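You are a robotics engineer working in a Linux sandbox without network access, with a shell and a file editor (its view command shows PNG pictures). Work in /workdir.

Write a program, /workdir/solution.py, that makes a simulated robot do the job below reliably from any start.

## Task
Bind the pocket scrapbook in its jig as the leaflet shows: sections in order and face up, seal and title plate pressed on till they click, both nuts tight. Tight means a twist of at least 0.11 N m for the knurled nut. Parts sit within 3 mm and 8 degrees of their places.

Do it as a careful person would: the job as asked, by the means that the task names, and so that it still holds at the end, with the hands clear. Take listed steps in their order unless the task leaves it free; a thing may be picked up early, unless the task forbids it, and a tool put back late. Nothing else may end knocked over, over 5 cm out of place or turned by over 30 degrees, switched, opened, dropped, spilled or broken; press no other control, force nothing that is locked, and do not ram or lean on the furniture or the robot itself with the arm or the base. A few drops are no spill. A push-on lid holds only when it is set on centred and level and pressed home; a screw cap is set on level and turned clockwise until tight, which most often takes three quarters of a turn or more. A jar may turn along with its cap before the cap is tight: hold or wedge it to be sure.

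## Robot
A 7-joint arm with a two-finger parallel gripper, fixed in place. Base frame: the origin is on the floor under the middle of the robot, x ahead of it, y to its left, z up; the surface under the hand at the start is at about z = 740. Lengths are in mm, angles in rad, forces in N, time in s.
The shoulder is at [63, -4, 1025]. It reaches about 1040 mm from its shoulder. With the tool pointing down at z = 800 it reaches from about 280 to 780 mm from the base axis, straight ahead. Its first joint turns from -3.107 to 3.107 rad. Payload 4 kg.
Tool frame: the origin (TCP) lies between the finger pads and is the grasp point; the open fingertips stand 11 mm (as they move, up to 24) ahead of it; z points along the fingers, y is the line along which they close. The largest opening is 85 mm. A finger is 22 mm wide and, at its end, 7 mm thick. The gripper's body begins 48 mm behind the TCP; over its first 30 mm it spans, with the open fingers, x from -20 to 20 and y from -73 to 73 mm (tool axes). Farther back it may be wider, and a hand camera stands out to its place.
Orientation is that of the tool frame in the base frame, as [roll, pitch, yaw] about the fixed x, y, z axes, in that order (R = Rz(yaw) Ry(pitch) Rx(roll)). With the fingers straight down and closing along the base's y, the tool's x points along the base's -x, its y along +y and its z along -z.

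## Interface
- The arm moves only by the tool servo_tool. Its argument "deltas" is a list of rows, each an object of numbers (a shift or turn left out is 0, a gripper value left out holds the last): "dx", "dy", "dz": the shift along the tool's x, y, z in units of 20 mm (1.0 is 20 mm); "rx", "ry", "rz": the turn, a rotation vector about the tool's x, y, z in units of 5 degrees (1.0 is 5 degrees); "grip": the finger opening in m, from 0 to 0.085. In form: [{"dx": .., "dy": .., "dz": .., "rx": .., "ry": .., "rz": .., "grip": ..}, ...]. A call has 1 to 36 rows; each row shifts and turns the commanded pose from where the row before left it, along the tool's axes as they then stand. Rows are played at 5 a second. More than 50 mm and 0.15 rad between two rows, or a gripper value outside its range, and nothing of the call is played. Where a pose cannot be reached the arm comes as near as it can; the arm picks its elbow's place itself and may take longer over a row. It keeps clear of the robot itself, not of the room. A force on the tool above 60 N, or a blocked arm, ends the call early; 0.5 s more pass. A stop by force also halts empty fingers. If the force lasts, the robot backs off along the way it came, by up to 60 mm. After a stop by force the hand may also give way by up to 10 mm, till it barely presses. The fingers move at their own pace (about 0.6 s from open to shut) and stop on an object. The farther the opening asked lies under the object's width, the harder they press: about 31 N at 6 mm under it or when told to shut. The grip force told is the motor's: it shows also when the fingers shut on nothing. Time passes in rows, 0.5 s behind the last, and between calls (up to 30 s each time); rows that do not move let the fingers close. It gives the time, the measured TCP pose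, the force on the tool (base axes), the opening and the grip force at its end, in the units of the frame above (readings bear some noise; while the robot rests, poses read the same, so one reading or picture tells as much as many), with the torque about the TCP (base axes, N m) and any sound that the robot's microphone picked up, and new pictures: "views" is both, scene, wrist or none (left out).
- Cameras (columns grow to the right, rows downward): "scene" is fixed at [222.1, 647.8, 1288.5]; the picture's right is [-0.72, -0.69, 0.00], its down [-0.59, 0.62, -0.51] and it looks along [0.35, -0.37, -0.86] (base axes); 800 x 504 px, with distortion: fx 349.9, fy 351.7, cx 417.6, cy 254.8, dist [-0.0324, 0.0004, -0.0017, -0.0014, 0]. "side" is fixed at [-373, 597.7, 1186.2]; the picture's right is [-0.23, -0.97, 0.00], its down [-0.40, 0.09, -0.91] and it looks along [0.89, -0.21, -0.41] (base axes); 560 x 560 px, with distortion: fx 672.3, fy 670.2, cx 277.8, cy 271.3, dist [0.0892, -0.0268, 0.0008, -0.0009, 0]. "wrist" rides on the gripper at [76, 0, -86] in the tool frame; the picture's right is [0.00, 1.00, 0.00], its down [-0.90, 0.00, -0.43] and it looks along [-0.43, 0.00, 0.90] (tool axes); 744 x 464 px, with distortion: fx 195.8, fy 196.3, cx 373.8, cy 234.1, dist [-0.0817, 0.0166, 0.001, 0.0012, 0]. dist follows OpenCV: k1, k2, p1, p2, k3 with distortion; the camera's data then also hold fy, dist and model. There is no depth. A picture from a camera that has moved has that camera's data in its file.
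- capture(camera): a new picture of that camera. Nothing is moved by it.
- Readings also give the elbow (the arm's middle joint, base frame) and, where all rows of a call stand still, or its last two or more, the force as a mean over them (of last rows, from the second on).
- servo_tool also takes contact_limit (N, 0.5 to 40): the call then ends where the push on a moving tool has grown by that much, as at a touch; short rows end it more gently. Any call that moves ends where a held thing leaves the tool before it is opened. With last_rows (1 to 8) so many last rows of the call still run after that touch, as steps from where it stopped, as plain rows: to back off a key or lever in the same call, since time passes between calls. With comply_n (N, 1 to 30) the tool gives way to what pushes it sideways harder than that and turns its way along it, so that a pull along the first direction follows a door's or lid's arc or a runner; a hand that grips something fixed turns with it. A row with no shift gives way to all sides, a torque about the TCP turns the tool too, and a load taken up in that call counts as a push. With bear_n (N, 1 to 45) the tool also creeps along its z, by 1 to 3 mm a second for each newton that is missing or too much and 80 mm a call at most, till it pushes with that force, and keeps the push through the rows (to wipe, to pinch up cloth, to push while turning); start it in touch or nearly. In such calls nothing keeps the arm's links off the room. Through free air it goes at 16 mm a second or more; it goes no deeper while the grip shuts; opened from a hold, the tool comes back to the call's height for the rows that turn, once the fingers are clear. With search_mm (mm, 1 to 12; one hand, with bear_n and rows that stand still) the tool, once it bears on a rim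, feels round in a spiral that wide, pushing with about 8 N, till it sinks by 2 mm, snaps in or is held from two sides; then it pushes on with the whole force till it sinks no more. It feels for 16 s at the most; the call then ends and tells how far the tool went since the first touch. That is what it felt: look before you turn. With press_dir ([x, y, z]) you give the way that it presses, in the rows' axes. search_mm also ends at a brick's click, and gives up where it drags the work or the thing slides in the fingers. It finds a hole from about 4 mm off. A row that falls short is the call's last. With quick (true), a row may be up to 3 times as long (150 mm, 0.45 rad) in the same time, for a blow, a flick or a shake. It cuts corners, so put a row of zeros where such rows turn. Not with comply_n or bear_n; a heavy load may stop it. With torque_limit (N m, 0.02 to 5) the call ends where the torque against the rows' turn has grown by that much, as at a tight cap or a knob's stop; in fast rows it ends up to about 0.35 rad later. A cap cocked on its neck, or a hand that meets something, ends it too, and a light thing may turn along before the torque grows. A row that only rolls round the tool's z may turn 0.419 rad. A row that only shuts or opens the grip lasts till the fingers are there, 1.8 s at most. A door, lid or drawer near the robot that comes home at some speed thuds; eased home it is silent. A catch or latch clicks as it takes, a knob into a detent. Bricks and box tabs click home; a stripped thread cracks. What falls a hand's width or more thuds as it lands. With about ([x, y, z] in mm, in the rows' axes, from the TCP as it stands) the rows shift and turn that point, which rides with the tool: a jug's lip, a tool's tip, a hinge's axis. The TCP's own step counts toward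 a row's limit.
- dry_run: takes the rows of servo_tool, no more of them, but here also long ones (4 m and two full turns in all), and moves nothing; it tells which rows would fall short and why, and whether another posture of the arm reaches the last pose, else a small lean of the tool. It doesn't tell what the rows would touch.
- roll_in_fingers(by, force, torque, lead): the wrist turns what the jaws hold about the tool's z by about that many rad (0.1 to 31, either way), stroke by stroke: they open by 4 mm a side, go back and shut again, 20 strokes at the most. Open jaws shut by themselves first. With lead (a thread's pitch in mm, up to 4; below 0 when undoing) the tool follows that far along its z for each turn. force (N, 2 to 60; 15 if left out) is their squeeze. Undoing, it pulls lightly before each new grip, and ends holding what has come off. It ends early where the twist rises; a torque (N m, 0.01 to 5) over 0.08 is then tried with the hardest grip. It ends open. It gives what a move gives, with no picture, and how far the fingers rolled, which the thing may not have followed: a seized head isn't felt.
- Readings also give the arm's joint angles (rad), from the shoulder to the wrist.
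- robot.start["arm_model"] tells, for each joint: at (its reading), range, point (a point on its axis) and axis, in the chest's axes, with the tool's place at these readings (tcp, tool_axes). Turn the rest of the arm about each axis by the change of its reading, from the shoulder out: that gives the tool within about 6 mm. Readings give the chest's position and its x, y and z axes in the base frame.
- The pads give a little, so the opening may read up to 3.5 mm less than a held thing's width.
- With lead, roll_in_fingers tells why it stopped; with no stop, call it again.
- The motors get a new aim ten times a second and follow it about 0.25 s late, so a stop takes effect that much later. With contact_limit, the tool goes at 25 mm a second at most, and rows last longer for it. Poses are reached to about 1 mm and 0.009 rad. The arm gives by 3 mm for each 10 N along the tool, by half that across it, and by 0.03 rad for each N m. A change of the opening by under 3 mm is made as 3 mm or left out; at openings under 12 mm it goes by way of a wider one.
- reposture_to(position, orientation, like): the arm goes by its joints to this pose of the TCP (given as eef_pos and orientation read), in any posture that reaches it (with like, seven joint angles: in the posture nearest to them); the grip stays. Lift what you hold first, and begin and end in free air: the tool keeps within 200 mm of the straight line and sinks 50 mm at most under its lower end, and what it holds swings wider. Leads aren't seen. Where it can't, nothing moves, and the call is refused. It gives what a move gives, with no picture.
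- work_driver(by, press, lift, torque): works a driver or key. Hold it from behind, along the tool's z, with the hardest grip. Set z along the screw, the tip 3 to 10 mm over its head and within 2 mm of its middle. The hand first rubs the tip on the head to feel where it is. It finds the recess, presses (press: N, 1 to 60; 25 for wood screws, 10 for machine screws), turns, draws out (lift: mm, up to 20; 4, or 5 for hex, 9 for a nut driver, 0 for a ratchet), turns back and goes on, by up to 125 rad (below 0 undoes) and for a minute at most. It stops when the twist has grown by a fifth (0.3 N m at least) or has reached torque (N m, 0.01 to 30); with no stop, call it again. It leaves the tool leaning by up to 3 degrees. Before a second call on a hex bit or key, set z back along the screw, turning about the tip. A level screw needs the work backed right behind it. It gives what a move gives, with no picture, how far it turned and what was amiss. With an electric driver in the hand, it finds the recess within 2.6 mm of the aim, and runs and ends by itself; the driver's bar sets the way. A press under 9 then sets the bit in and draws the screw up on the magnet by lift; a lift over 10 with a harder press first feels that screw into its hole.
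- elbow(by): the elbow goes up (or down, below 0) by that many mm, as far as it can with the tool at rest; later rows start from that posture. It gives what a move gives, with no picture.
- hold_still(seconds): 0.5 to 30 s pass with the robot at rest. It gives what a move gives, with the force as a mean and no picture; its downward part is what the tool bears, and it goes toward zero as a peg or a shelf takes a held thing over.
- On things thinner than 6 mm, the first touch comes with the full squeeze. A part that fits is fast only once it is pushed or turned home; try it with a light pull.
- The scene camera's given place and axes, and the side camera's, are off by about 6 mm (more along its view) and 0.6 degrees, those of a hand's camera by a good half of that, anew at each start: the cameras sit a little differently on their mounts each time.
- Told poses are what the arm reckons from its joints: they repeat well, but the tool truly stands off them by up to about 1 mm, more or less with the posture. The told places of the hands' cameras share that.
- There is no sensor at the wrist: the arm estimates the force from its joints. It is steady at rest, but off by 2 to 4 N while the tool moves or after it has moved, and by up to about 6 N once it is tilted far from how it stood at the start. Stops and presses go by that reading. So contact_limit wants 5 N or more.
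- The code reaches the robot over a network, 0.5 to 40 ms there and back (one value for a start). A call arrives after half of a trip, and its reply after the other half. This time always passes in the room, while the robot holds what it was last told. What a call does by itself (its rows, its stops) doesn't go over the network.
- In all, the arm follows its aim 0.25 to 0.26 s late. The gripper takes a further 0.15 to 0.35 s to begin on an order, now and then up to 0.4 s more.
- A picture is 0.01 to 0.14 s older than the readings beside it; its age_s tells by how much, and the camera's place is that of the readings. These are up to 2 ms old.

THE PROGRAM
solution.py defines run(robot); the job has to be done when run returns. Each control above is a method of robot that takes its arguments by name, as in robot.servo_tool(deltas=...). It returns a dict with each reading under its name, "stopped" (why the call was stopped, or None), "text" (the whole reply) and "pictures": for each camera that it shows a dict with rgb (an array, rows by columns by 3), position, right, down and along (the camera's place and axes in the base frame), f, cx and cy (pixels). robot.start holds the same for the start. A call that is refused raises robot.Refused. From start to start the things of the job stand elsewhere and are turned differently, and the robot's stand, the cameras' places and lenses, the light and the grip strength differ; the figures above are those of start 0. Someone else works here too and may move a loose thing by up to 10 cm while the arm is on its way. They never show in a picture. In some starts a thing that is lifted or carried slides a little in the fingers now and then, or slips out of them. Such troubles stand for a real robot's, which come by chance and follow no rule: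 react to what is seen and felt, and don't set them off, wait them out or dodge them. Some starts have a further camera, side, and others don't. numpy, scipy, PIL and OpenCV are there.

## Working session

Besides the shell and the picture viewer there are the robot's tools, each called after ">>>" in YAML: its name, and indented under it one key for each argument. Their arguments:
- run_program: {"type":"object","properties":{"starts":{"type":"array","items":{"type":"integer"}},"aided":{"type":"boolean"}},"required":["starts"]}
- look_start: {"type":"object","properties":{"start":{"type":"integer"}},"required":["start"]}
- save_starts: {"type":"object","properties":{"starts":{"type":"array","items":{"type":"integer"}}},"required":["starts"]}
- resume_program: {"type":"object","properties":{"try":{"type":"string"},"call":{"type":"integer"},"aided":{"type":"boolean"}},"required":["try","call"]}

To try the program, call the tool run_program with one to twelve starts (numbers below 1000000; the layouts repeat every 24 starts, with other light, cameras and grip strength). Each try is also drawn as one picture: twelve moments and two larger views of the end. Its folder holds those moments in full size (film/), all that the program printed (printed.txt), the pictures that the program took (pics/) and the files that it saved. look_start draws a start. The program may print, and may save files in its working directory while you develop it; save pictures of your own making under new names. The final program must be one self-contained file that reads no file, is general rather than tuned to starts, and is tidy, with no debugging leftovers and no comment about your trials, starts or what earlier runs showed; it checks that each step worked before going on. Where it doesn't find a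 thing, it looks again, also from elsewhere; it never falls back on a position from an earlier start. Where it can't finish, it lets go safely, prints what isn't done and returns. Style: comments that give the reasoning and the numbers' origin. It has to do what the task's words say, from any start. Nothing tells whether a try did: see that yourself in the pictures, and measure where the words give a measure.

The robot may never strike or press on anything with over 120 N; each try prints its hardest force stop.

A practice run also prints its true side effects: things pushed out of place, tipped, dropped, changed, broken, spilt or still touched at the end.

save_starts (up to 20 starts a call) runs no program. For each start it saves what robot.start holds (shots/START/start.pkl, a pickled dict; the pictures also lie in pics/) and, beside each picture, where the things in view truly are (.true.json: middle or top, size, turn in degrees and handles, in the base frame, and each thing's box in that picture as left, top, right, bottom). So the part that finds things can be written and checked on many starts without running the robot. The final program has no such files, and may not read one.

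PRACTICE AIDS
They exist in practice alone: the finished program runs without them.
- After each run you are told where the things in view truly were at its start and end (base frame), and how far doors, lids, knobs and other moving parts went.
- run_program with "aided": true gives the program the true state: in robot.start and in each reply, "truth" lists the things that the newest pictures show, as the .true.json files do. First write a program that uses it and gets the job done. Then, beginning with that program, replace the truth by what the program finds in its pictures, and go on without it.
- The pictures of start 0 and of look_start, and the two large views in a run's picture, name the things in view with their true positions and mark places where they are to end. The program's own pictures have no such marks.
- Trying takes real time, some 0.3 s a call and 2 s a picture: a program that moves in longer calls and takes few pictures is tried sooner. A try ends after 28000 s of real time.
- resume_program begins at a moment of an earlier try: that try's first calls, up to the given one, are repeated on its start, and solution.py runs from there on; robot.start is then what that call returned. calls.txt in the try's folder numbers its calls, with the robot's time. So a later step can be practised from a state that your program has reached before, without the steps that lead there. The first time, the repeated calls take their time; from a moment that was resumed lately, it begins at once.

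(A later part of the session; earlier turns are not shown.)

```bash
cd /workdir && cat src/40_book.py src/50_stock.py src/57_grasp.py
```

```text
# ---------------------------------------------------------------- the book in its jig

class Book:
    """pose is the middle of the back cover's underside; it has 0.6 mm of play in the jig."""

    def __init__(self, pose):
        self.pose = pose
        self.layers = []  # what lies on the posts, from the back cover up
        self.emblems = []
        self.nuts = []  # the posts that have one

    @property
    def top(self):
        return sum(part.thick for part in self.layers)

    def stand_at(self, pose):
        self.pose = Pose.level(at_height(pose.p, JIG_TOP), pose.yaw)

    def seat(self, part):
        """Where the part goes next."""
        place = POSTS[len(self.nuts), :2] if part is NUT else part.place
        return self.pose @ Pose((*place, self.top + part.thick))

    def height_at(self, points, margin=0.0):
        """The top of the jig or the book, widened by margin, under each point; 0 beside them."""
        x, y, _ = np.moveaxis(self.pose.local(points), -1, 0)
        wide, long = np.abs(x) - margin, np.abs(y) - margin
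        tops = [JIG_TOP * ((wide < 50) & (long < 75)),
                (JIG_TOP + BRACKET_HEIGHT) * ((wide < 37) & (long < 63) & (np.abs(y) + margin > 36))]
        if self.layers:
            boards = sum(part.thick for part in self.layers if part is not STRIP)
            tops.append((JIG_TOP + boards) * ((wide < 28) & (long < 54)))
            tops += [(JIG_TOP + boards + part.thick) * (np.abs(x - part.place[0]) < part.half[0] + margin)
                     * (np.abs(y - part.place[1]) < part.half[1] + margin)
                     for part in self.emblems + [STRIP] * (STRIP in self.layers)]
            tops += [(JIG_TOP + POST_HEIGHT) * (np.hypot(x - px, y - py) < margin + (8 if k < len(self.nuts) else 2.5))
                     for k, (px, py, _) in enumerate(POSTS)]
        return np.max(tops, 0)

    def shape(self, eye):
        """The posts count most; what lies on them, and the jig, may be half a millimetre off."""
        jig = jig_shape(eye)
        if not self.layers:
            return jig
        middles = jig.points.mean(1)
        sight = (eye - middles) / (eye[2] - middles[:, 2:])
        passing = middles + sight * (np.linspace(6, max(self.top, 6), 8)[:, None, None] - middles[:, 2:])
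        hidden = ((np.abs(passing[..., 0]) < 29) & (np.abs(passing[..., 1]) < 55)).any(0)
        outlines = [jig.only(~hidden).moved(0, 0.15), posts_shape(eye, self.top + 1, POST_HEIGHT - 5)]
        for layer in range(len(self.layers) - 1 - (self.layers[-1] is STRIP), len(self.layers)):
            part = self.layers[layer]
            origin = np.array([*part.place, sum(p.thick for p in self.layers[:layer + 1])])
            rim = part.board(eye - origin) if part is BACK else rectangle(part.half).upper_rim(eye - origin)
            outlines.append(rim.moved(origin, 0.4))
        return joined(outlines)

    def fit(self, views, guess):
        return Fit(views, self.shape, guess, (3, 3, 0.7, 0.001, 0.001, 0.05))

    def bears_out(self, fit):
        """Whether a fit shows the book about where it was. Stray edges give a support of 0.35 at the most."""
        return fit.support > 0.5 and alike(fit.pose, self.pose, 3.5, 0.04)

    def search(self, views):
        """The best fit within 200 mm of where it stood."""
        outlines = [(JIG_PLATE + JIG_BRACKETS if self.top < 15 else JIG_PLATE, 1.0)]
        outlines += [(rectangle(BACK.half), self.top)] * bool(self.layers)
        guesses, yaws = [self.pose], self.pose.yaw + half_turn(3) - math.pi / 2
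        for view, (outline, height) in itertools.product(views, outlines):
            plan = Plan(view, at_height(self.pose.p, JIG_TOP + height), 270, 1.3)
            guesses += [pose.at_height(JIG_TOP) for pose in plan.matches(outline, yaws, 0.2, 25, 4)]
        fits = [Fit(views, self.shape, guess, (5, 5, 0.7, 0.001, 0.001, 0.1), (8, 5, 3, 2, 1.5)) for guess in guesses]
        return max(fits, key=lambda fit: fit.support * min(fit.shown, 0.7))

    def on_posts(self, part, pose):
        """Whether the posts go through the holes of a board at this pose."""
        seat, own = self.seat(part), POSTS - (*part.place, 0)
        return all(level_gap(hole, post) < 3 for hole, post in zip(part.nearest(pose, seat)(own), seat(own)))

    def explains(self, part, pose, eye):
        """Whether what looks like a loose part at this pose, seen from eye, is rather the jig or the book."""
        under = pose(part.underside())
        if (self.height_at(under, -4) - under[:, 2]).max() > 6:
            return True
        if pose.p[2] < min(self.height_at(pose.p, -3), JIG_TOP + self.top) - 2:
            return True
        top = JIG_TOP + self.top
        if part in (NUT, TIPPED_NUT):
            sight = [self.pose.local(pose.along_sight(eye, z).p) for z in np.linspace(top, JIG_TOP + POST_HEIGHT, 4)]
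            return any(level_gap(point, post) < 9 for point in sight for post in POSTS)
        return part in BOARDS and level_gap(pose.along_sight(eye, top).p, self.pose.p) < 8 and pose.p[2] < top + 2.5


# ---------------------------------------------------------------- the loose parts on the table

# What is known to be free, in the jig's frame: the table goes on some way beyond the racks at either side, and
# the leaflet leans back from about 170 mm behind the jig.
RACKS_END, FREE_SIDE, FREE_BACK = 330.0, 410.0, 170.0


def table_colour(view, jig):
    """The bare table's colour, which stands for the light and the camera's colour cast."""
    rgb, seen, _ = view.plan(Pose(at_height(jig.p, TABLE), jig.R), (380, 170), 2.0)
    rgb = cv2.GaussianBlur(rgb, (0, 0), 1)
    rough = cv2.GaussianBlur(np.abs(cv2.Laplacian(rgb.mean(-1), cv2.CV_32F)), (0, 0), 2)
    high, low = rgb.max(-1), rgb.min(-1)
    return np.median(rgb[seen & (high < 235) & (low > 0.68 * high) & (rough < np.percentile(rough[seen], 40))], 0)


def looks(view, pose, table):
    """What tells the boards apart, and how far this picture can be trusted with it (0 to 1).

    Pale paper burns out in full light, so only the shadiest third of the margin and of the page is used.
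    """
    rgb, seen, points = view.plan(pose, (24, 49), 1.0)
    x, y, _ = np.moveaxis(pose.local(points), -1, 0)
    margin, page = seen & (x < -13) & (np.abs(np.abs(y) - 35) > 6), seen & (x > -8)
    if margin.sum() < 150 or page.sum() < 600:
        return np.zeros(len(LOOKS_SPREAD)), 0.0
    colour = np.log((np.clip(rgb, 0, 255) + 8) / (table + 8)).astype(np.float32)

    def blurred(region, mm):
        mask = np.repeat(region[..., None], 3, -1).astype(np.float32)
        return cv2.GaussianBlur(colour * mask, (0, 0), mm) / (cv2.GaussianBlur(mask, (0, 0), mm) + 1e-6)

    def shadiest(region, mm):
        light = blurred(region, mm).mean(-1)
        return region & (light <= np.percentile(light[region], 35))

    shady_margin, shady_page = shadiest(margin, 2), shadiest(page, 10)
    paper = np.median(colour[shady_margin], 0)
    printing = (colour - blurred(page, 4))[shady_page]
    strength = np.sqrt((printing ** 2).mean()) + 0.002
    ink, hues = printing.mean(1) / strength, (printing[:, ::2] - printing[:, 1:2]) / strength
    features = np.r_[paper[::2] - paper[1], paper.mean(), hues.std(0), ink @ hues / len(ink),
                     (ink ** 3).mean() / (ink.std() + 0.01) ** 3, math.log(strength)]
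    white = (rgb[shady_page].min(-1) > 240).mean()
    clipped = np.mean([(rgb[region].max(-1) > 250).mean() for region in (shady_margin, shady_page)])
    near = min(1.0, 200 / np.linalg.norm(view.camera.p - pose.p))
    return features, (1 - white) * (1 - 0.7 * clipped) * near ** 2


# Each board's looks run from the first row, in shade, to the second, in glare. Columns: the paper's red and blue
# against its green, and its lightness; how much the print varies in red and blue; how these go with its darkness;
# how sparse the print is, and how strong. All but the sparseness stem from logarithms of the colours.
LOOKS = np.array([
    [(0.06, 0.03, -0.26, 0.43, 0.18, -0.07, -0.05, -1.02, -2.29),  # road map
     (0.03, 0.10, 0.47, 0.96, 0.30, -0.23, -0.17, -2.08, -3.33)],
    [(1.06, -0.37, -0.68, 0.72, 0.29, -0.62, 0.24, -0.42, -1.33),  # marbled
     (0.44, -0.11, 0.09, 0.73, 0.38, -0.60, 0.30, -0.82, -2.38)],
    [(-0.26, -0.26, -0.61, 0.58, 0.33, -0.15, 0.24, -1.69, -2.67),  # ledger
     (-0.20, -0.11, 0.33, 1.33, 0.14, -0.81, 0.05, -2.02, -3.23)],
    [(0.23, -1.25, -0.38, 0.13, 0.71, -0.10, 0.51, -1.33, -1.73),  # bus ticket
     (-0.03, -0.08, 0.40, 0.35, 0.47, -0.26, 0.42, -1.44, -2.48)],
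    [(0.29, 0.41, -0.78, 0.53, 0.42, 0.10, -0.27, -0.18, -1.76),  # postage
     (0.17, 0.33, 0.34, 0.68, 0.42, 0.51, -0.33, -1.29, -1.90)],
    [(0.12, -0.16, 0.01, 0.08, 0.17, -0.05, 0.13, -3.75, -2.52),  # music
     (0.01, 0.09, 0.38, 0.28, 0.82, -0.22, 0.63, -2.80, -2.00)],
    [(-0.48, 0.27, -0.39, 0.52, 0.25, 0.42, -0.17, -1.10, -2.00),  # blue patterned
     (-0.30, 0.13, 0.40, 1.21, 0.20, 0.85, -0.12, -1.63, -3.08)],
    [(0.56, -0.92, -0.38, 0.59, 1.26, -0.15, 0.36, -3.59, -1.84),  # moth
     (0.08, -0.20, 0.25, 0.32, 0.61, -0.20, 0.21, -3.68, -2.05)],
    [(0.10, -0.06, -1.06, 0.21, 0.26, -0.05, 0.10, -1.58, -2.54),  # dictionary
     (0.05, 0.05, 0.20, 0.11, 0.12, -0.02, 0.01, -2.17, -3.06)],
    [(0.44, 0.11, -0.12, 0.42, 0.46, -0.12, 0.28, -2.86, -2.40),  # shell
     (0.02, 0.11, 0.44, 0.57, 0.53, -0.49, 0.38, -3.09, -2.84)],
    [(-0.23, -0.10, -1.27, 0.12, 0.23, -0.05, 0.20, -0.85, -1.58),  # front cover
     (-0.20, -0.08, -0.78, 0.21, 0.67, -0.19, 0.55, -1.17, -1.42)],
])
LOOKS_SPREAD = np.array((0.04, 0.05, 0.29, 0.06, 0.08, 0.05, 0.06, 0.51, 0.34))


def misfit(features):
    """For each board, how unlike it these looks are. One stray feature counts for little."""
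    offset, span = (features - LOOKS[:, 0]) / LOOKS_SPREAD, (LOOKS[:, 1] - LOOKS[:, 0]) / LOOKS_SPREAD
    glare = np.clip((offset * span).sum(-1) / (span ** 2).sum(-1), -0.15, 1.15)
    return 3 * np.log1p((offset - glare[:, None] * span) ** 2 / 5).sum(-1)


MOST_DOUBT = 25.0  # true sightings stay under 20
CLEAR_LEAD = 12.0  # of a naming over the next best; good pictures give 15 to 60


class Track:
    """A thing seen on the table, and what all its pictures say."""

    def __init__(self, pose):
        self.pose, self.quality = pose, 0.0
        self.strikes = 0  # close looks and grips that didn't bear it out
        self.failed = []  # tool poses and openings with which it wasn't seen or couldn't be taken
        # Until a picture shows its print, it is a poor likeness of every board.
        self.misfits, self.weight = np.full(len(BOARDS), 1.2), 0.1

    def learn(self, features, weight):
        # The best pictures count far more than the many from afar.
        self.misfits, self.weight = self.misfits + weight ** 2 * misfit(features), self.weight + weight ** 2

    def doubt(self, part):
        doubt = 20 * (1 - self.quality) + 5 * self.strikes
        if part in BOARDS:  # what it is more like some other board counts twice
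            doubt += (2 * self.misfits[BOARDS.index(part)] - self.misfits.min()) / self.weight
        return doubt


class Stock:
    """The parts that still lie about. The boards share one list, and are told apart all together."""

    def __init__(self, book, table):
        self.book, self.table = book, table
        self.layout = book.pose  # where the jig stood at first, which tells where the table is free
        self.boards = []
        self.others = {part: [] for part in (BACK, PLATE, SEAL, STRIP, NUT, TIPPED_NUT)}
        self.last_seen = None  # the last pose of the part in work, if it is no longer where it was laid out
        self.handled = set()  # parts that the jaws have closed on
        self.bare = []  # free points of the table
        self.slots = []  # poses on the racks' rails at which boards were seen
        self.tray = []  # the top of the emblems' tray, once that is seen

    def tracks(self, part):
        return self.others.get(part, self.boards)

    def note(self, view, part, centre, half, rests):
        """Searches a picture for parts of this kind, and returns the tracks of those seen."""
        seen, eye = [], view.camera.p
        aimed_at = [track for track in self.tracks(part) if level_gap(track.pose.p, centre) < 10]
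        fits = part.sightings(view, centre, half, rests, [track.pose for track in aimed_at], bool(self.last_seen))
        for fit in part.distinct([fit for fit in fits if self.possible(part, fit.pose, eye)], eye):
            features, weight = looks(view, fit.pose, self.table) if part in BOARDS else (None, 0.0)

            def same(track):
                contrary = weight and weight * (misfit(features)[track.misfits.argmin()] - misfit(features).min())
                return (level_gap(track.pose.p, fit.pose.p) < min(part.half) and track not in seen
                        and (alike(track.pose, fit.pose, 6, 0.1) or contrary < 4))

            track = next(filter(same, self.tracks(part)), None)
            if track is None:
                if self.only_drawn(view, part, fit.pose):
                    continue
                track = Track(self.last_seen or self.layout)
                self.tracks(part).append(track)
            if track in aimed_at or fit.quality > track.quality:
                track.pose, track.quality = part.nearest(fit.pose, track.pose), max(track.quality, fit.quality)
            if weight:
                track.learn(features, weight * fit.quality)
            seen.append(track)
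        return seen

    def possible(self, part, pose, eye):
        """Only the book is high enough to prop a part up steeply, or far over the racks."""
        propped = self.book.height_at(pose.p, max(part.half)) > 0
        highest, steepest = (JIG_TOP + POST_HEIGHT + 15, 1.3) if propped else (RAILS + 25, 0.45)
        return TABLE - 5 < pose.p[2] < highest and pose.tilt < steepest and not self.book.explains(part, pose, eye)

    def doubts(self, part):
        """The wanted parts of this kind, and a row of doubts for each: about every track, then about having none."""
        wanted = [board for board in BOARDS if board not in self.book.layers] if part in BOARDS else [part]
        rows = [[track.doubt(p) for track in self.tracks(part)] + [MOST_DOUBT] * len(wanted) for p in wanted]
        return wanted, np.array(rows, ndmin=2)

    def named(self, part):
        """The track of each part of this kind that has one."""
        tracks, (wanted, doubts) = self.tracks(part), self.doubts(part)
        return {p: tracks[column] for p, column in zip(wanted, linear_sum_assignment(doubts)[1]) if column < len(tracks)}

    def unclear(self):
        """The tracks that would get other names, or lose theirs, at little cost."""
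        doubts, tracks = self.doubts(BOARDS[0])[1], set()
        rows, columns = linear_sum_assignment(doubts)
        for row, column in zip(rows, columns):
            changed = doubts.copy()
            changed[row, column if column < len(self.boards) else slice(len(self.boards), None)] = 1e3
            others = linear_sum_assignment(changed)[1]
            if changed[rows, others].sum() - doubts[rows, columns].sum() < CLEAR_LEAD or column >= len(self.boards):
                tracks.update(columns[columns != others], others[columns != others])
        return [track for k, track in enumerate(self.boards) if k in tracks]

    def likeliest(self, part):
        """The form in which the part most likely lies, and its track; None if it has none."""
        found = [(form, track) for form in (part, *part.upset) if (track := self.named(form).get(form))]
        return min(found, key=lambda pair: pair[1].doubt(pair[0]) + 5 * (pair[0] is not part), default=None)

    def lying(self):
        """All parts that are known to lie about, with their tracks."""
        pairs = [*self.named(BOARDS[0]).items(), *((part, t) for part, tracks in self.others.items() for t in tracks)]
        return [(part, track) for part, track in pairs if track.strikes < 2]

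    def blocks(self, without):
        """The tops of the racks, the tray and all parts but one track, as poses and half sizes."""
        floors = [(slot.at_height(RACK_FLOOR), (44, 60)) for slot in self.slots]
        rails = [((slot @ Pose((0, y, 0))).at_height(RAILS), (44, 3)) for slot in self.slots for y in (-36, 36)]
        return floors + rails + self.tray + [(t.pose, part.half) for part, t in self.lying() if t is not without]

    def put(self, part, track, pose):
        track.pose, track.strikes, track.failed = pose, 0, []
        self.tracks(part).append(track)

    def forget(self, part, track):
        self.tracks(part).remove(track)

    def start_over(self, part):
        """Drops the tracks that were given up, so that a new search judges those places afresh."""
        for form in (part, *part.upset):
            self.tracks(form)[:] = [track for track in self.tracks(form) if track.strikes < 2]

    def note_rest(self, part, pose):
        """A part that lies as it was laid out tells where its rails or its tray are."""
        if self.last_seen or pose.tilt > 0.02 or abs(pose.p[2] - part.thick - RAILS) > 1.5:
            return
        if part is PLATE:  # the seal lies beside it, the same way up
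            self.others[SEAL] = [Track(pose @ Pose((-64, 0, SEAL.thick - PLATE.thick)))]
            self.tray = [((pose @ Pose((-32, 0, 0))).at_height(TRAY), (50, 23))]
        elif part in BOARDS:
            self.note_slot(Pose.level(pose.p, pose.yaw))

    def note_slot(self, pose):
        """A rack's slots lie 88 mm apart in two rows, so three of them tell where a fourth is."""
        if all(level_gap(slot.p, pose.p) > 40 for slot in self.slots):
            self.slots.append(pose)
            for corner, beside, behind in itertools.permutations(self.slots, 3):
                if abs(level_gap(corner.p, beside.p) - 88) + abs(level_gap(corner.p, behind.p) - 140) < 10:
                    self.note_slot(behind.shifted(beside.p - corner.p))

    def table_top(self, view, centre, half):
        """Points at the table's height round centre, and how far (mm) each lies inside the bare table."""
        plan = Plan(view, at_height(centre, TABLE), half, 2.0)
        hue = np.log(cv2.GaussianBlur(np.maximum(plan.rgb, 0), (0, 0), 1.5) + 8) - np.log(self.table + 8)
        bare = plan.seen & (plan.steepness < 0.05) & (np.ptp(hue, axis=-1) < 0.2)
        room = plan.step * cv2.distanceTransform(np.pad(bare, 1).astype(np.uint8), cv2.DIST_L2, 5)[1:-1, 1:-1]
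        # The leaflet and a wall are as plain as the table, but don't join up with what lies round the racks.
        patches = cv2.connectedComponents((room > 3).astype(np.uint8))[1]
        x, y, _ = np.moveaxis(self.layout.local(plan.points), -1, 0)
        return plan.points, room * np.isin(patches, patches[(room > 3) & (np.abs(x) < RACKS_END) & (y < FREE_BACK)])

    def note_bare(self, view):
        """Notes points of the table, between the racks' front and back, with room for a board."""
        points, room = (grid[::10, ::10] for grid in self.table_top(view, view.camera.p, 480))
        self.bare += [point for point in points[room > 64] if np.all(np.abs(self.layout.local(point)[:2]) < (560, 130))]

    def only_drawn(self, view, part, pose):
        """Whether this is a drawing on the leaflet: so far back, a real part has the table round it."""
        if self.layout.local(pose.p)[1] < FREE_BACK:
            return False
        foot = pose.along_sight(view.camera.p, TABLE).p
        points, room = self.table_top(view, foot, 300)
        return (room[np.abs(np.linalg.norm(points - foot, axis=-1) - max(part.half) - 13) < 8] > 0).mean() < 0.25


# ---------------------------------------------------------------- choosing a grasp

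FINGER_HALF = 11.0
PITCHES = either_way(3, 6, *range(10, 51, 5))
LEAST_COVER = 1.2  # mm of a part's edge that the pads need


@functools.cache
def hand_points(opening):
    """Points all over the hand, a few mm apart, in the tool frame: gripper, camera housing and wrist."""
    wrist = np.array([48 * heading(k * math.pi / 4) + z * UP for k in range(8) for z in (-110, -310)])
    hulls = hand_hulls(opening) + [box_corners((50, 100), (-25, 25), (-75, -130)), wrist]
    points = np.vstack([(hull[:, None] * share + hull * (1 - share)).reshape(-1, 3)
                        for hull in hulls for share in np.linspace(0, 0.5, 5)])
    return np.vstack([*hulls, points[np.unique(np.round(points / 4), axis=0, return_index=True)[1]]])


@functools.cache
def tip_points(opening):
    across = np.array([0, 4, 7.5]) + opening / 2
    return box_corners(np.linspace(-FINGER_HALF, FINGER_HALF, 7), np.r_[across, -across], (fingertip(opening),))


class Relief:
    """A map of the heights round a point: all that is known to lie there but one track, widened by a cell."""

    CELL, CELLS = 1.5, 170

    def __init__(self, stock, centre, without=None):
        steps = np.arange(-self.CELLS, self.CELLS + 1) * self.CELL
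        points = box_corners(steps + centre[0], steps + centre[1], (JIG_TOP,))
        tops = [stock.book.height_at(points)]
        tops += [box_height(pose, half, points) for pose, half in stock.blocks(without) if level_gap(pose.p, centre) < 300]
        self.heights = cv2.dilate(np.maximum(np.max(tops, 0), TABLE).reshape(len(steps), -1), np.ones((3, 3)))
        self.corner = points[0, :2]

    def at(self, points):
        cells = np.clip(np.round((points[..., :2] - self.corner) / self.CELL).astype(int), 0, 2 * self.CELLS)
        return self.heights[cells[..., 0], cells[..., 1]]

    def depth(self, points):
        """How deep (mm) the deepest of these points lies in something; below 0 if all are clear."""
        return (self.at(points) - points[..., 2]).max()

    def settled(self, part, pose):
        """The pose that a part sinks to: on the plane, lowest at its middle, that clears all under it."""
        under = pose(part.underside(2.5))
        rows = np.c_[np.ones(len(under)), under[:, :2] - pose.p[:2]]
        z, *slope = linprog((1, 0, 0), -rows, -self.at(under), bounds=(None, None)).x
        lean = unit(np.array([slope[1], -slope[0], 0])) * math.atan(math.hypot(*slope))
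        sunk = Pose(at_height(pose.p, z + part.thick), turn(lean) @ turn(UP * pose.yaw))
        return sunk if sunk.p[2] < pose.p[2] + 2 else pose

    def slide(self, part, pose, way):
        """The poses that a part takes every 5 mm as it is drawn this way, up to where it would bump into something."""
        pose = self.settled(part, pose)
        for _ in range(30):
            under, after = pose(part.underside(2.5)), self.settled(part, pose.shifted(5 * way))
            bumps = (self.at(under + 7 * way) > np.maximum(self.at(under), under[:, 2]) + 2).any()
            if bumps or after.p[2] > pose.p[2] + 0.3:
                return
            yield (pose := after)


class Grasp:
    """A way to hold a part. tool is the tool's pose in the part's frame.

    A pitch (about the line on which the jaws close) or a roll leans the hand back toward the robot, for parts
    that an upright hand can't reach, or away from what a part leans on.
    """

    def __init__(self, part, side, pitch, roll, shift, slack):
        pitched = downward(side) @ turn((0, math.radians(pitch), 0))
        R = pitched @ turn((math.radians(roll), 0, 0))
        higher, corner = part.width / 2 * abs(R[2, 1]), FINGER_HALF * abs(pitched[2, 0])
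        depth = max(part.thick - part.tips, higher + 4 - part.stands)
        # Leaning fingers meet the part with their lowest corner, so they go on till that is at its middle.
        tip = np.array([*part.grip_at, -depth]) + shift * heading(side) + FINGER_HALF * at_height(pitched[:, 2], 0)
        self.part, self.side = part, side
        self.width = part.width * math.cos(math.radians(roll))
        self.opening = min(round(self.width + 2 * slack), 85)
        self.tool = Pose(tip - R[:, 2] * fingertip(self.width), R)
        self.way_out = UP - 0.5 * at_height(pitched[:, 2], 0) + math.tan(math.radians(roll)) * pitched[:, 1]
        self.cover = part.stands + depth - higher + 0.75 * corner  # how much of the edge the higher pad has
        self.stroke = part.stands + depth + higher + corner  # from where the lower one clears the part
        self.room = 0.0  # under the fingertips, once they are shut
        self.upright = abs(pitch) <= part.most_pitch and abs(roll) <= part.most_roll and abs(shift) <= part.most_shift

    def over(self, pose, height=0.0, back=0.0):
        """The tool's pose on its way in to a part at pose; back draws the camera more nearly over the part."""
        return pose @ self.tool.shifted(height * self.way_out - back * self.upright * heading(self.side))

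    def way_in(self, pose):
        far = ((80, 64), (50, 26)) if self.part.small else ((75, 35), (50, 17))
        return [self.over(pose, *place) for place in far] + [self.over(pose, height) for height in (30, 18, 10, 4, 0)]

    def keep_clear(self, pose, relief):
        """Takes the part higher up where the fingertips would meet something."""
        tips = self.over(pose)(np.vstack([tip_points(self.opening), tip_points(round(self.width))]))
        room = -relief.depth(tips)
        if self.part.small:  # whatever it lies on is likely to be wider
            room = min(room, pose.local(tips)[:, 2].min() + self.part.thick)
        lift = max(0.5 - room, 0.0)
        self.tool, self.cover, self.room = self.tool.shifted(lift * UP), self.cover - lift, room + lift

    def spin_for(self, seat):
        """The seat, turned as the part allows, that suits the wrist best; None if the hand can't get there."""
        seats = [seat.spun(spin) for spin in self.part.spins]
        seats = [s for s in seats if self.upright and in_reach(self.over(s)) and in_reach(self.over(s, 50))]
        return min(seats, key=lambda s: abs(stance(self.over(s))[0]), default=None)


def crowding(tools, opening, point, stock):
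    """How far (mm) the hand stands out of the space known to be free, when it works at this point."""
    points, at = hand_points(opening), stock.layout.local(point)
    hand = np.vstack([stock.layout.local(tool(points)) for tool in tools])
    height = hand[:, 2] + JIG_TOP - TABLE
    beside = np.abs(hand[:, 0]).max() - max(FREE_SIDE, abs(at[0]) + 25)
    behind = (hand[:, 1] - 0.5 * height).max() - max(FREE_BACK, at[1] + 15)
    low = RAILS + 15 - TABLE - height[np.tile(points[:, 2] < -40, len(tools))].min()  # the body over the racks
    return max(beside, 0) + max(behind, 0) + 10 * max(low, 0)


def choose_grasp(part, pose, stock, relief, failed=(), most=150.0):
    """The easiest grasp on a part at pose, best one that can take it straight to the book; None if there is none.

    Costs are in degrees of pitch, up to most. failed holds tool poses and openings that came to nothing.
    """
    rolls = [roll for roll in part.rolls if abs(roll) <= part.most_level_roll + math.degrees(pose.tilt)]
    choices = [(abs(pitch) + 3 * abs(roll) + shift ** 2 / 100 + 3 * (part.slack - slack), side, pitch, roll, shift, slack)
               for side, pitch, roll, shift, slack
               in itertools.product(part.sides, PITCHES, rolls, part.shifts, (part.slack, 2.5))]
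    chosen, least = None, most
    for cost, *choice in sorted(choices):
        if cost >= least:
            break
        grasp = Grasp(part, *choice)
        if not in_reach(grasp.over(pose)):
            continue
        grasp.keep_clear(pose, relief)
        tool = grasp.over(pose)
        if grasp.cover < LEAST_COVER + 0.5 or not in_reach(grasp.over(pose, 25)):
            continue
        cost += abs(stance(tool)[0]) + 15 * max(3.8 - grasp.cover, 0)
        cost += 25 * (grasp.spin_for(stock.book.seat(part)) is None)  # it would have to be set down and taken again
        for other, opening in failed:  # with the hand turned half round, the fingers come to the same places
            apart = level_gap(tool.p, other.p) / 20 + np.linalg.norm(np.cross(tool.R[:, 1:].T, other.R[:, 1:].T))
            cost += ramp(apart + abs(opening - grasp.opening) / 8, 1, 0) * (20 + 5 * tool.R[:, 0] @ other.R[:, 0])
        if cost >= least:
            continue
        way = grasp.way_in(pose)
        cost += crowding([way[0], way[-1]], grasp.opening, pose.p, stock)
        if cost < least and relief.depth(np.vstack([step(hand_points(grasp.opening)) for step in way])) < 0.5:
            chosen, least = grasp, cost
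    return chosen
```

```bash
cd /workdir && sed -n 1,400p src/60_job.py
```

```text
# ---------------------------------------------------------------- the job

OVER_POSTS = JIG_TOP + POST_HEIGHT + 14  # the height at which the empty fingers cross the table
CARRY_HEIGHT = JIG_TOP + 5  # only the book stands higher, and a part that slips out falls flat
# Places for the TCP in the jig's frame. From 150 mm up the camera shows 300 mm to either side, and from 110 mm
# before the TCP to 185 mm behind it.
RACK_LOOKOUTS = [(-215, -120, 150), (-215, 10, 150), (215, 10, 150), (215, -120, 150)]
LOOKOUTS = [(0, -130, 150), (0, 50, 150), (-270, 50, 160), (-290, -130, 160), (250, -130, 150), (250, 50, 150),
            (0, -60, 230), (-300, -40, 230)]
# From lower down the hand shades what the light burns out.
LOW_LOOKOUTS = [(x, y, 105) for y, way in ((-190, 1), (-70, -1), (50, 1)) for x in range(-340, 341, 136)[::way]]
FIRST_LOOK = {BACK: (-215, -120, 0), PLATE: (0, -130, 0), SEAL: (0, -130, 0)}  # where the kit lays them out
# Sideways shifts (mm) for further tries at a seat, a little under the 1.3 mm that the posts' cones take up.
NUDGES = [(0, 0, 0), (0, 0, 0), (1.1, 0, 0), (-1.1, 0, 0), (0, 1.1, 0), (0, -1.1, 0)]
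# The same for a nut, in the tool's axes: along the jaws first, since they centre it across.
NUT_NUDGES = [0 * UP] + [mm * heading(math.radians(degrees)) for mm, turns in (
    (1.3, (0, 180, 90, 270)), (2.2, (0, 180, 45, 225, 135, 315, 90, 270))) for degrees in turns]
TIGHT = 0.11  # N m
NUT_TORQUE = 1.55 * TIGHT
NUT_PITCH = 1.0  # mm a turn
GATE = 165.0  # mm from its seat, a carried part is clear of the book even if that was moved by 100 mm


class Job:
    def __init__(self, robot):
        self.arm = Arm(robot)
        self.book = self.stock = None
        self.grasp = self.track = None  # the grasp in use, and what was known of the held part
        self.held = self.seen = None  # that part's pose in the tool frame, and its pose as the camera shows it
        self.spin = 0.0  # of its seat
        self.searched = []  # the places from which the part in work has been looked for
        self.dragged = []  # the pose that a part had before each drag, and the way that it was drawn
        self.book_views = []  # of the book as it is now
        self.wary = True  # whether pictures past the held part are believed when they don't show the book

    # ------------------------------------------------------------ getting about

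    def travel(self, goal, **options):
        """With empty fingers: up, across above the posts, and down."""
        tips = box_corners((-FINGER_HALF, FINGER_HALF), (-45, 45), (fingertip(0),))
        corners = [pose.shifted(max(OVER_POSTS - pose(tips)[:, 2].min(), 0) * UP) for pose in (self.arm.aim, goal)]
        if options and corners[0].p[2] > self.arm.aim.p[2] + 10:  # the fingers move only once they are clear
            self.arm.move(corners[0])
        self.arm.move(*corners, goal, **options)

    def lowest(self, tool):
        """The least height of the TCP at which the hand and its load pass this place."""
        points = tool(np.vstack([hand_points(round(self.arm.opening)), self.held(self.grasp.part.underside())]))
        floor = np.maximum(self.book.height_at(points, 4) + 5, CARRY_HEIGHT)
        return tool.p[2] + (floor - points[:, 2]).max()

    def carry(self, goal):
        """Takes the held part straight to the goal, low over the table and in steps over the book."""
        start = self.arm.aim
        floor = min(start.p[2], goal.p[2])
        corners = [start.at_height(max(self.lowest(start), floor))] * 2
        poses = [corners[-1]] + between(corners[-1], goal, 4.0)
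        for before, after in zip(poses, poses[1:]):
            old, new = corners[-1].p[2], max(self.lowest(after), floor)
            if abs(new - old) > 2:  # the arm cuts a step's upper corner unless it rests there
                corners += [(before if new > old else after).at_height(z) for z in (old, max(old, new), new)]
        self.arm.move(*corners, goal.at_height(corners[-1].p[2]), goal)

    def look_from(self, place):
        layout = self.stock.layout if self.stock else self.book.pose
        self.travel(Pose(layout(place), downward(layout.yaw + math.pi / 2)), grip=0)
        return self.arm.look()

    def lookout(self, point, offset=(0, 0, 0)):
        """The place that has the camera 190 mm over the point, so that the fingers hide nothing."""
        x, y, z = self.stock.layout.local(point) + offset
        return x, min(y - 70, 90), max(z, 0) + 100

    def look_closely(self, point, offset=(0, 0, 0)):
        return self.look_from(self.lookout(point, offset))

    # ------------------------------------------------------------ finding the jig

    def jig_guesses(self, views):
        """Likely poses of the jig, best first. Its y points away from the robot, as the leaflet shows it."""
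        fits = []
        for view in views:
            plan = Plan(view, at_height(view.camera.p, JIG_TOP + BRACKET_HEIGHT), 650, 2.0)
            flat = JIG_BRACKETS + JIG_PLATE
            fits += [(plan.score(flat, pose), pose) for pose in plan.matches(flat, half_turn(4), 0.3, 40, 3)]
        poses = [Pose.level(at_height(pose.p, JIG_TOP), pose.yaw) for _, pose in sorted(fits, key=lambda f: -f[0])]
        return [pose.spun(math.pi * (pose.local(SHOULDER)[1] > 0)) for pose in poses
                if 300 < level_gap(pose.p, SHOULDER) < REACH]

    def find_jig(self):
        arm = self.arm
        pictures = arm.robot.start["pictures"]
        views = [View(pictures["scene"]), arm.look()]
        arm.straighten()  # it may start with the elbow swung out, or a joint near its end
        home = arm.aim
        for roll in (None, 0.0, 1.6, -1.6):
            if roll is not None:
                self.travel(Pose(home.p, downward(bearing(home.p - SHOULDER) + roll)))
                views = [arm.look()]
            for guess in self.jig_guesses(views)[:2]:
                self.book = Book(guess)
                high = self.look_from((0, -60, 200))
                for pose in self.jig_guesses([high])[:1]:
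                    if self.calibrate(pose, high):
                        self.stock = Stock(self.book, table_colour(high, self.book.pose))
                        self.stock.note_bare(high)
                        return
        raise Setback("the jig is not in sight")

    def calibrate(self, guess, high):
        """Pictures of the jig from several sides and heights give both its pose and the camera's true mount."""
        fit = Fit([high], jig_shape, guess, (10, 10, 15, 0.002, 0.002, 0.1), (8, 5, 3, 2, 1.5))
        if fit.support < 0.5:
            return False
        away, views = bearing(guess.p - SHOULDER), [high]
        for degrees, height in ((90, 105), (30, 105), (-30, 105), (-90, 105), (-90, 40), (30, 40)):
            self.travel(Pose(guess.p + height * UP, downward(away + math.radians(degrees))), grip=70 * (height < 50))
            views.append(self.arm.look())
        fit = Fit(views, jig_shape, guess, (10, 10, 0.1, 0.002, 0.002, 0.1), (12, 8, 5, 3, 2, 1.5), np.zeros(6))
        if fit.support < 0.5:
            return False
        self.arm.mount = fit.mount
        self.book.stand_at(fit.pose)
        return True

    # ------------------------------------------------------------ finding parts

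    def rests(self, part):
        """The heights that a part may lie on."""
        rests = [TABLE, RAILS] if part is not BACK else [TABLE + 1, RAILS, RAILS + 10]  # it may lie aslant
        if self.stock.last_seen and level_gap(self.stock.last_seen.p, self.book.pose.p) < 130:
            rests += list(np.arange(JIG_TOP + self.book.top, JIG_TOP - 5, -12))
            rests += [JIG_TOP + (self.book.top + POST_HEIGHT) / 2] * (not part.small)  # propped on the posts
        return rests

    def survey_boards(self):
        """Sees every board from close by, and again from other sides while it isn't clear which is which."""
        stock = self.stock
        for place in RACK_LOOKOUTS:
            view = self.look_from(place)
            stock.note(view, BOARDS[0], view.camera.p, 260, [RAILS])
            stock.note_bare(view)
        tracks = stock.named(BOARDS[0]).values()
        for offset in ((0, 0, 0), (-30, 25, 0), (30, 25, 0), (0, 55, 0)):  # the hand's shadow moves along
            for track in sorted(tracks, key=lambda track: -stock.layout.local(track.pose.p)[0]):
                view = self.look_closely(track.pose.p, offset)
                track.strikes += track not in stock.note(view, BOARDS[0], track.pose.p, 130, [RAILS])
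            tracks = stock.unclear()
        view = self.look_from(LOOKOUTS[0])
        stock.note(view, PLATE, stock.layout(FIRST_LOOK[PLATE]), 100, [RAILS])
        for part, track in [*stock.named(BOARDS[0]).items(), *stock.named(PLATE).items()]:
            stock.note_rest(part, track.pose)

    def find(self, part):
        """The part's form and track. If it has none, looks round where it was last, then all over the table."""
        stock, last = self.stock, self.stock.last_seen
        start = last.p if last else stock.layout(FIRST_LOOK.get(part, (0, 50, 0)))
        places = [self.lookout(start, offset) for offset in ((0, 0, 0), (-60, -25, 0), (60, 25, 0)) if last]
        places += sorted(LOOKOUTS, key=lambda place: level_gap(stock.layout(place), start) + 3 * place[2]) + LOW_LOOKOUTS
        for place in places:
            if place not in self.searched and not stock.likeliest(part):
                self.searched.append(place)
                view = self.look_from(place)
                for form in (part, *part.upset) if last else (part,):
                    stock.note(view, form, view.camera.p, 1.8 * min(place[2], 160), self.rests(form))
        if not stock.likeliest(part):
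            self.searched, stock.last_seen = [], last or Pose(start, stock.layout.R)
            stock.start_over(part)
            raise Missing(f"the {part.name} is not in sight")
        return stock.likeliest(part)

    # ------------------------------------------------------------ taking and setting down

    def plan(self, part, track):
        """A grasp for the part; None if there is none, or if three have failed where it lies."""
        relief = Relief(self.stock, track.pose.p, track)
        return choose_grasp(part, track.pose, self.stock, relief, track.failed) if len(track.failed) < 3 else None

    def close_in(self, wanted):
        """Comes to 30 mm over the part with a grasp for it. It is looked at anew, for it may have been moved."""
        arm, stock = self.arm, self.stock
        for _ in range(12):
            part, track = self.find(wanted)
            planned, grasp = track.pose, self.plan(part, track)
            if grasp:
                self.travel(grasp.way_in(planned)[0], grip=grasp.opening)
            views = [arm.look() if grasp else self.look_closely(planned.p)]
            if track not in stock.note(views[0], part, planned.p, 130, [planned.p[2] - part.thick]):
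                track.strikes += 2
                track.failed += [(grasp.over(planned), grasp.opening)] if grasp else []
                stock.last_seen = stock.last_seen or planned
                continue
            if stock.likeliest(wanted) != (part, track) or not alike(track.pose, planned, 6, 0.12):
                continue
            if grasp:
                arm.move(grasp.over(track.pose, 30))
            views.append(arm.look() if grasp else self.look_closely(planned.p, (45, 20, -15)))
            fit = part.locate(views, track.pose)
            track.pose, quality = fit.pose, max(fit.quality, fit.edges_alone)
            if part in BOARDS:
                track.learn(*looks(views[1], fit.pose, stock.table))
            final = self.plan(part, track)
            # A false grip on the book, or a false drag, would do harm, so these take a surer fit.
            if quality < (part.least if final and self.book.height_at(fit.pose.p) < JIG_TOP + 6 else part.least + 0.18):
                track.strikes += 1
            elif stock.likeliest(wanted) != (part, track):
                continue
            elif not final:
                self.drag(part, track)
            else:
                if not grasp or not alike(final.over(fit.pose), grasp.over(fit.pose), 25, 0.3):
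                    self.travel(final.way_in(fit.pose)[0], grip=final.opening)
                arm.move(final.over(fit.pose, 30), grip=final.opening)
                return track, final
        raise Setback(f"found no way to take the {wanted.name}")

    def reach_down(self, track, grasp):
        """Lowers the open fingers round the part. False if they land on something too high for a grip."""
        arm, part = self.arm, grasp.part
        arm.settle(grasp.over(track.pose, grasp.stroke + 8), within=0.8)
        growth = fingertip(grasp.width) - fingertip(grasp.opening)  # the fingers reach farther as they shut
        # Pictures tell heights only to 3 mm, so fingertips that may end just over something feel for it.
        beyond = 7 if part.small else (growth + 3) * (grasp.cover < 6 or bool(self.stock.last_seen))
        if isinstance(part, Emblem) and part not in self.stock.handled:
            beyond = 0  # its stand is narrower than itself
        touched = arm.feel(grasp.over(track.pose, -beyond), step=3 if beyond else 5)
        height = track.pose.local(arm.pose.p)[2] - grasp.tool.p[2] + growth  # at which shut fingers would touch
        if part.small:
            if touched and height + grasp.room > 4.5:
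                return False
            track.pose = track.pose.shifted(touched * (height + grasp.room) * UP)
            arm.move(grasp.over(track.pose))
        elif touched or beyond:
            if touched and height > grasp.cover:
                return False
            arm.move(grasp.over(track.pose, touched * max(height + 0.5, -1.5)))
        return True

    def take(self, wanted):
        arm, stock = self.arm, self.stock
        for _ in range(8):
            track, grasp = self.close_in(wanted)
            part = grasp.part
            track.failed.append((grasp.over(track.pose), grasp.opening))
            if self.reach_down(track, grasp):
                arm.grip(grasp.width - 10)
                if grasp.width - 3.5 < arm.opening < part.width + 2:
                    break
                arm.grip(grasp.opening)
            arm.move(grasp.over(track.pose, 40), step=15)
        else:
            track.strikes += 1
            raise Setback(f"the fingers don't get round the {part.name}")
        self.searched = []
        self.grasp, self.track, self.held = grasp, track, arm.pose.inverse() @ track.pose
        self.held.p[1] = grasp.tool.inverse().p[1]  # the jaws centre it
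        self.seen = self.held
        stock.forget(part, track)
        if wanted not in stock.handled:
            stock.note_rest(part, track.pose)
        stock.handled.update((wanted, part))
        self.check_hold(arm.look(), first=True)
        arm.move(arm.aim.at_height(max(self.lowest(arm.aim), arm.aim.p[2] + 8)), step=10)

    def holding(self):
        return self.grasp is not None and self.arm.opening > self.grasp.width - 6

    def check_hold(self, view, first=False):
        """Sees how the part sits in the fingers. True if it has slid along them or turned between them."""
        arm, part = self.arm, self.grasp.part
        if not self.holding():
            raise Setback(f"the {part.name} has left the fingers")
        before = arm.pose @ self.seen
        steady = part.fit([view], before, JUST_GRIPPED if first else UNMOVED, NEARBY[not first:])
        moved = part.in_jaws(view, before, self.grasp.side)
        fit = moved if moved.support > steady.support + 0.15 else steady
        if fit.support < 0.4:
            if part.small:  # the fingers shade it, and it can't be far off while they hold it
                return False
            raise Setback(f"the {part.name} sits askew in the fingers")
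        if first or fit is moved:
            seen = arm.pose.inverse() @ fit.pose
            # The camera sees a held part from the side. A small one was better seen from above, before the grip.
            if fit is moved or not part.small:
                self.held = seen @ self.seen.inverse() @ self.held
            self.seen = seen
        return not alike(fit.pose, before, 1.5, 0.03)

    def tool_for(self, pose):
        return pose @ self.held.inverse()

    def let_go(self):
        opening, self.grasp = self.grasp.opening, None
        self.arm.grip(opening)

    def spare_places(self):
        """Level poses for the held part with nothing near them: on the racks first, and the nearest first."""
        part, stock = self.grasp.part, self.stock
        rest = RAILS if part.half[1] > 40 else RACK_FLOOR  # the rails lie 36 mm either side of a board's middle
        racks = [slot.at_height(rest + part.thick) for slot in stock.slots]
        table = [Pose.level(at_height(point, TABLE + part.thick), stock.layout.yaw) for point in stock.bare]
        taken = [track.pose.p for _, track in stock.lying()]
        for poses in (racks, table):
            for pose in sorted(poses, key=lambda pose: level_gap(pose.p, self.arm.pose.p)):
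                if (all(level_gap(pose.p, point) > 75 for point in taken)
                        and not self.book.height_at(pose(part.underside()), 20).any()):
                    yield pose

    def put_down(self, pose):
        arm, tool = self.arm, self.tool_for(pose)
        self.carry(tool.at_height(max(self.lowest(tool), tool.p[2] + 5)))
        arm.feel(tool.shifted(-4 * UP), step=4)
        self.let_go()
        arm.rise(30)

    def set_aside(self):
        """Sets the held part down, best where an upright hand can take it to the book."""
        part, stock = self.grasp.part, self.stock
        spins = (0.0, math.pi) if len(part.spins) <= 2 else part.spins[::3]
        poses = (pose.spun(spin) for pose in self.spare_places() for spin in spins)
        poses = list(itertools.islice((pose for pose in poses if in_reach(self.tool_for(pose))
                                       and in_reach(self.tool_for(pose).shifted(30 * UP))), 150))
        # It may come to lie a little farther off than meant.
        farther = [pose.shifted(8 * unit(at_height(pose.p - SHOULDER, 0))) for pose in poses]
        handy = (pose for pose, far in zip(poses, farther) if choose_grasp(part, far, stock, Relief(stock, far.p), most=25))
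        pose = next(handy, poses[0] if poses else self.track.pose)
        self.put_down(pose)
        stock.put(part, self.track, pose)

    def fits_book(self):
        """Finds the turn of the held part's seat that the wrist can reach. False if the grip doesn't allow any."""
        part, seat = self.grasp.part, self.book.seat(self.grasp.part)
        spun = self.grasp.spin_for(seat)
        if spun is None:
            return False
        self.spin, tool = spun.yaw - seat.yaw, self.tool_for(spun)
        tips = spun.local(tool((0, 0, fingertip(part.width))))[2] + part.thick
        leans = np.degrees(np.abs(stance(tool)[1][:2]))
        return all(leans < (part.most_roll + 3, part.most_pitch + 4)) and (tips > -2 or not part.small)

    def fetch(self, part):
        """Gets the part into an upright hand, if need be by setting it down and taking it again."""
        for _ in range(4):
            if not self.grasp:
                self.take(part)
            if self.grasp.part is not part:
                self.stand_up()
            elif self.fits_book():
                return
            else:
                self.set_aside()
        raise Setback(f"found no grip on the {part.name} that fits into the book")

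    def stand_up(self):
        """Sets a nut that lies on its side back on a face. From a lean of 33 degrees on it falls that way."""
        for place, flip in itertools.product(self.spare_places(), TIPPED_NUT.spins):
            leaning = Pose(place.p - 6 * UP, turn(UP * bearing(place.p - SHOULDER)) @ turn((0, -1.05, 0))).spun(flip)
            pose = leaning @ Pose(TIPPED_NUT.thick / 2 * UP)
            tool = self.tool_for(pose)
            if tool.R[2, 0] > 0 and in_reach(tool) and in_reach(tool.shifted(30 * UP)):  # the camera on top
                self.put_down(pose)
                self.stock.last_seen = place
                return
        raise Setback("found no place to stand the nut up")

    def drag_ends(self, part, pose, relief):
        """The poses to which the part can slide without pushing anything, first those where it can be taken."""
        stock, ends, others = self.stock, [], []
        here = stock.layout.local(pose.p)[1]
        for eighth in range(8):
            way = heading(pose.yaw + eighth * math.pi / 4)
            if any(alike(pose, start, 10, 0.2) and way @ unit(tried) > 0.9 for start, tried in self.dragged):
                continue
            for end in list(relief.slide(part, pose, way))[4::5]:
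                if min(here - 15, -110) < stock.layout.local(end.p)[1] < max(here + 15, 130):  # well on the table
                    ends.append((level_gap(end.p, pose.p) + 30 * (eighth % 4 > 0) + 400 * end.tilt, end))
        for _, end in sorted(ends, key=lambda pair: pair[0]):
            if choose_grasp(part, end, stock, relief, most=90):
                yield end
            else:
                others.append(end)
        yield from sorted(others, key=lambda end: 400 * end.tilt + level_gap(end.p, SHOULDER) / 4)

    def drag(self, part, track):
        """Draws a part that no grasp gets at to where one does, by fingertips pressed on its face."""
        arm, stock, pose = self.arm, self.stock, track.pose
        opening, relief = 20 if min(part.half) > 20 else 0, Relief(stock, pose.p, track)
        on_book = part.small and self.book.height_at(pose.p)  # the light book would slide along
        for end in () if on_book else self.drag_ends(part, pose, relief):
            way = at_height(end.p - pose.p, 0)
            # Pressed near its high edge, a leaning part would take along what it leans on.
            spots = [-unit(pose.R[2] * (1, 1, 0))] * (pose.tilt > 0.04) + [np.zeros(3), unit(way) @ pose.R]
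            for spot, degrees in itertools.product(spots, (0,) if part.small else range(0, 51, 10)):
                point = pose(0.6 * spot * (*part.half, 0))
                R = downward(bearing(pose.p - SHOULDER)) @ turn((0, math.radians(degrees), 0))
                start = Pose(point - R @ (-FINGER_HALF * (degrees > 0), 0, fingertip(opening)), R)
                tools = [start.shifted(by) for by in (10 * UP, 50 * UP, 10 * UP + way / 2, 10 * UP + way)]
                if (all(map(in_reach, [start] + tools)) and crowding(tools, opening, point, stock) < 20
```

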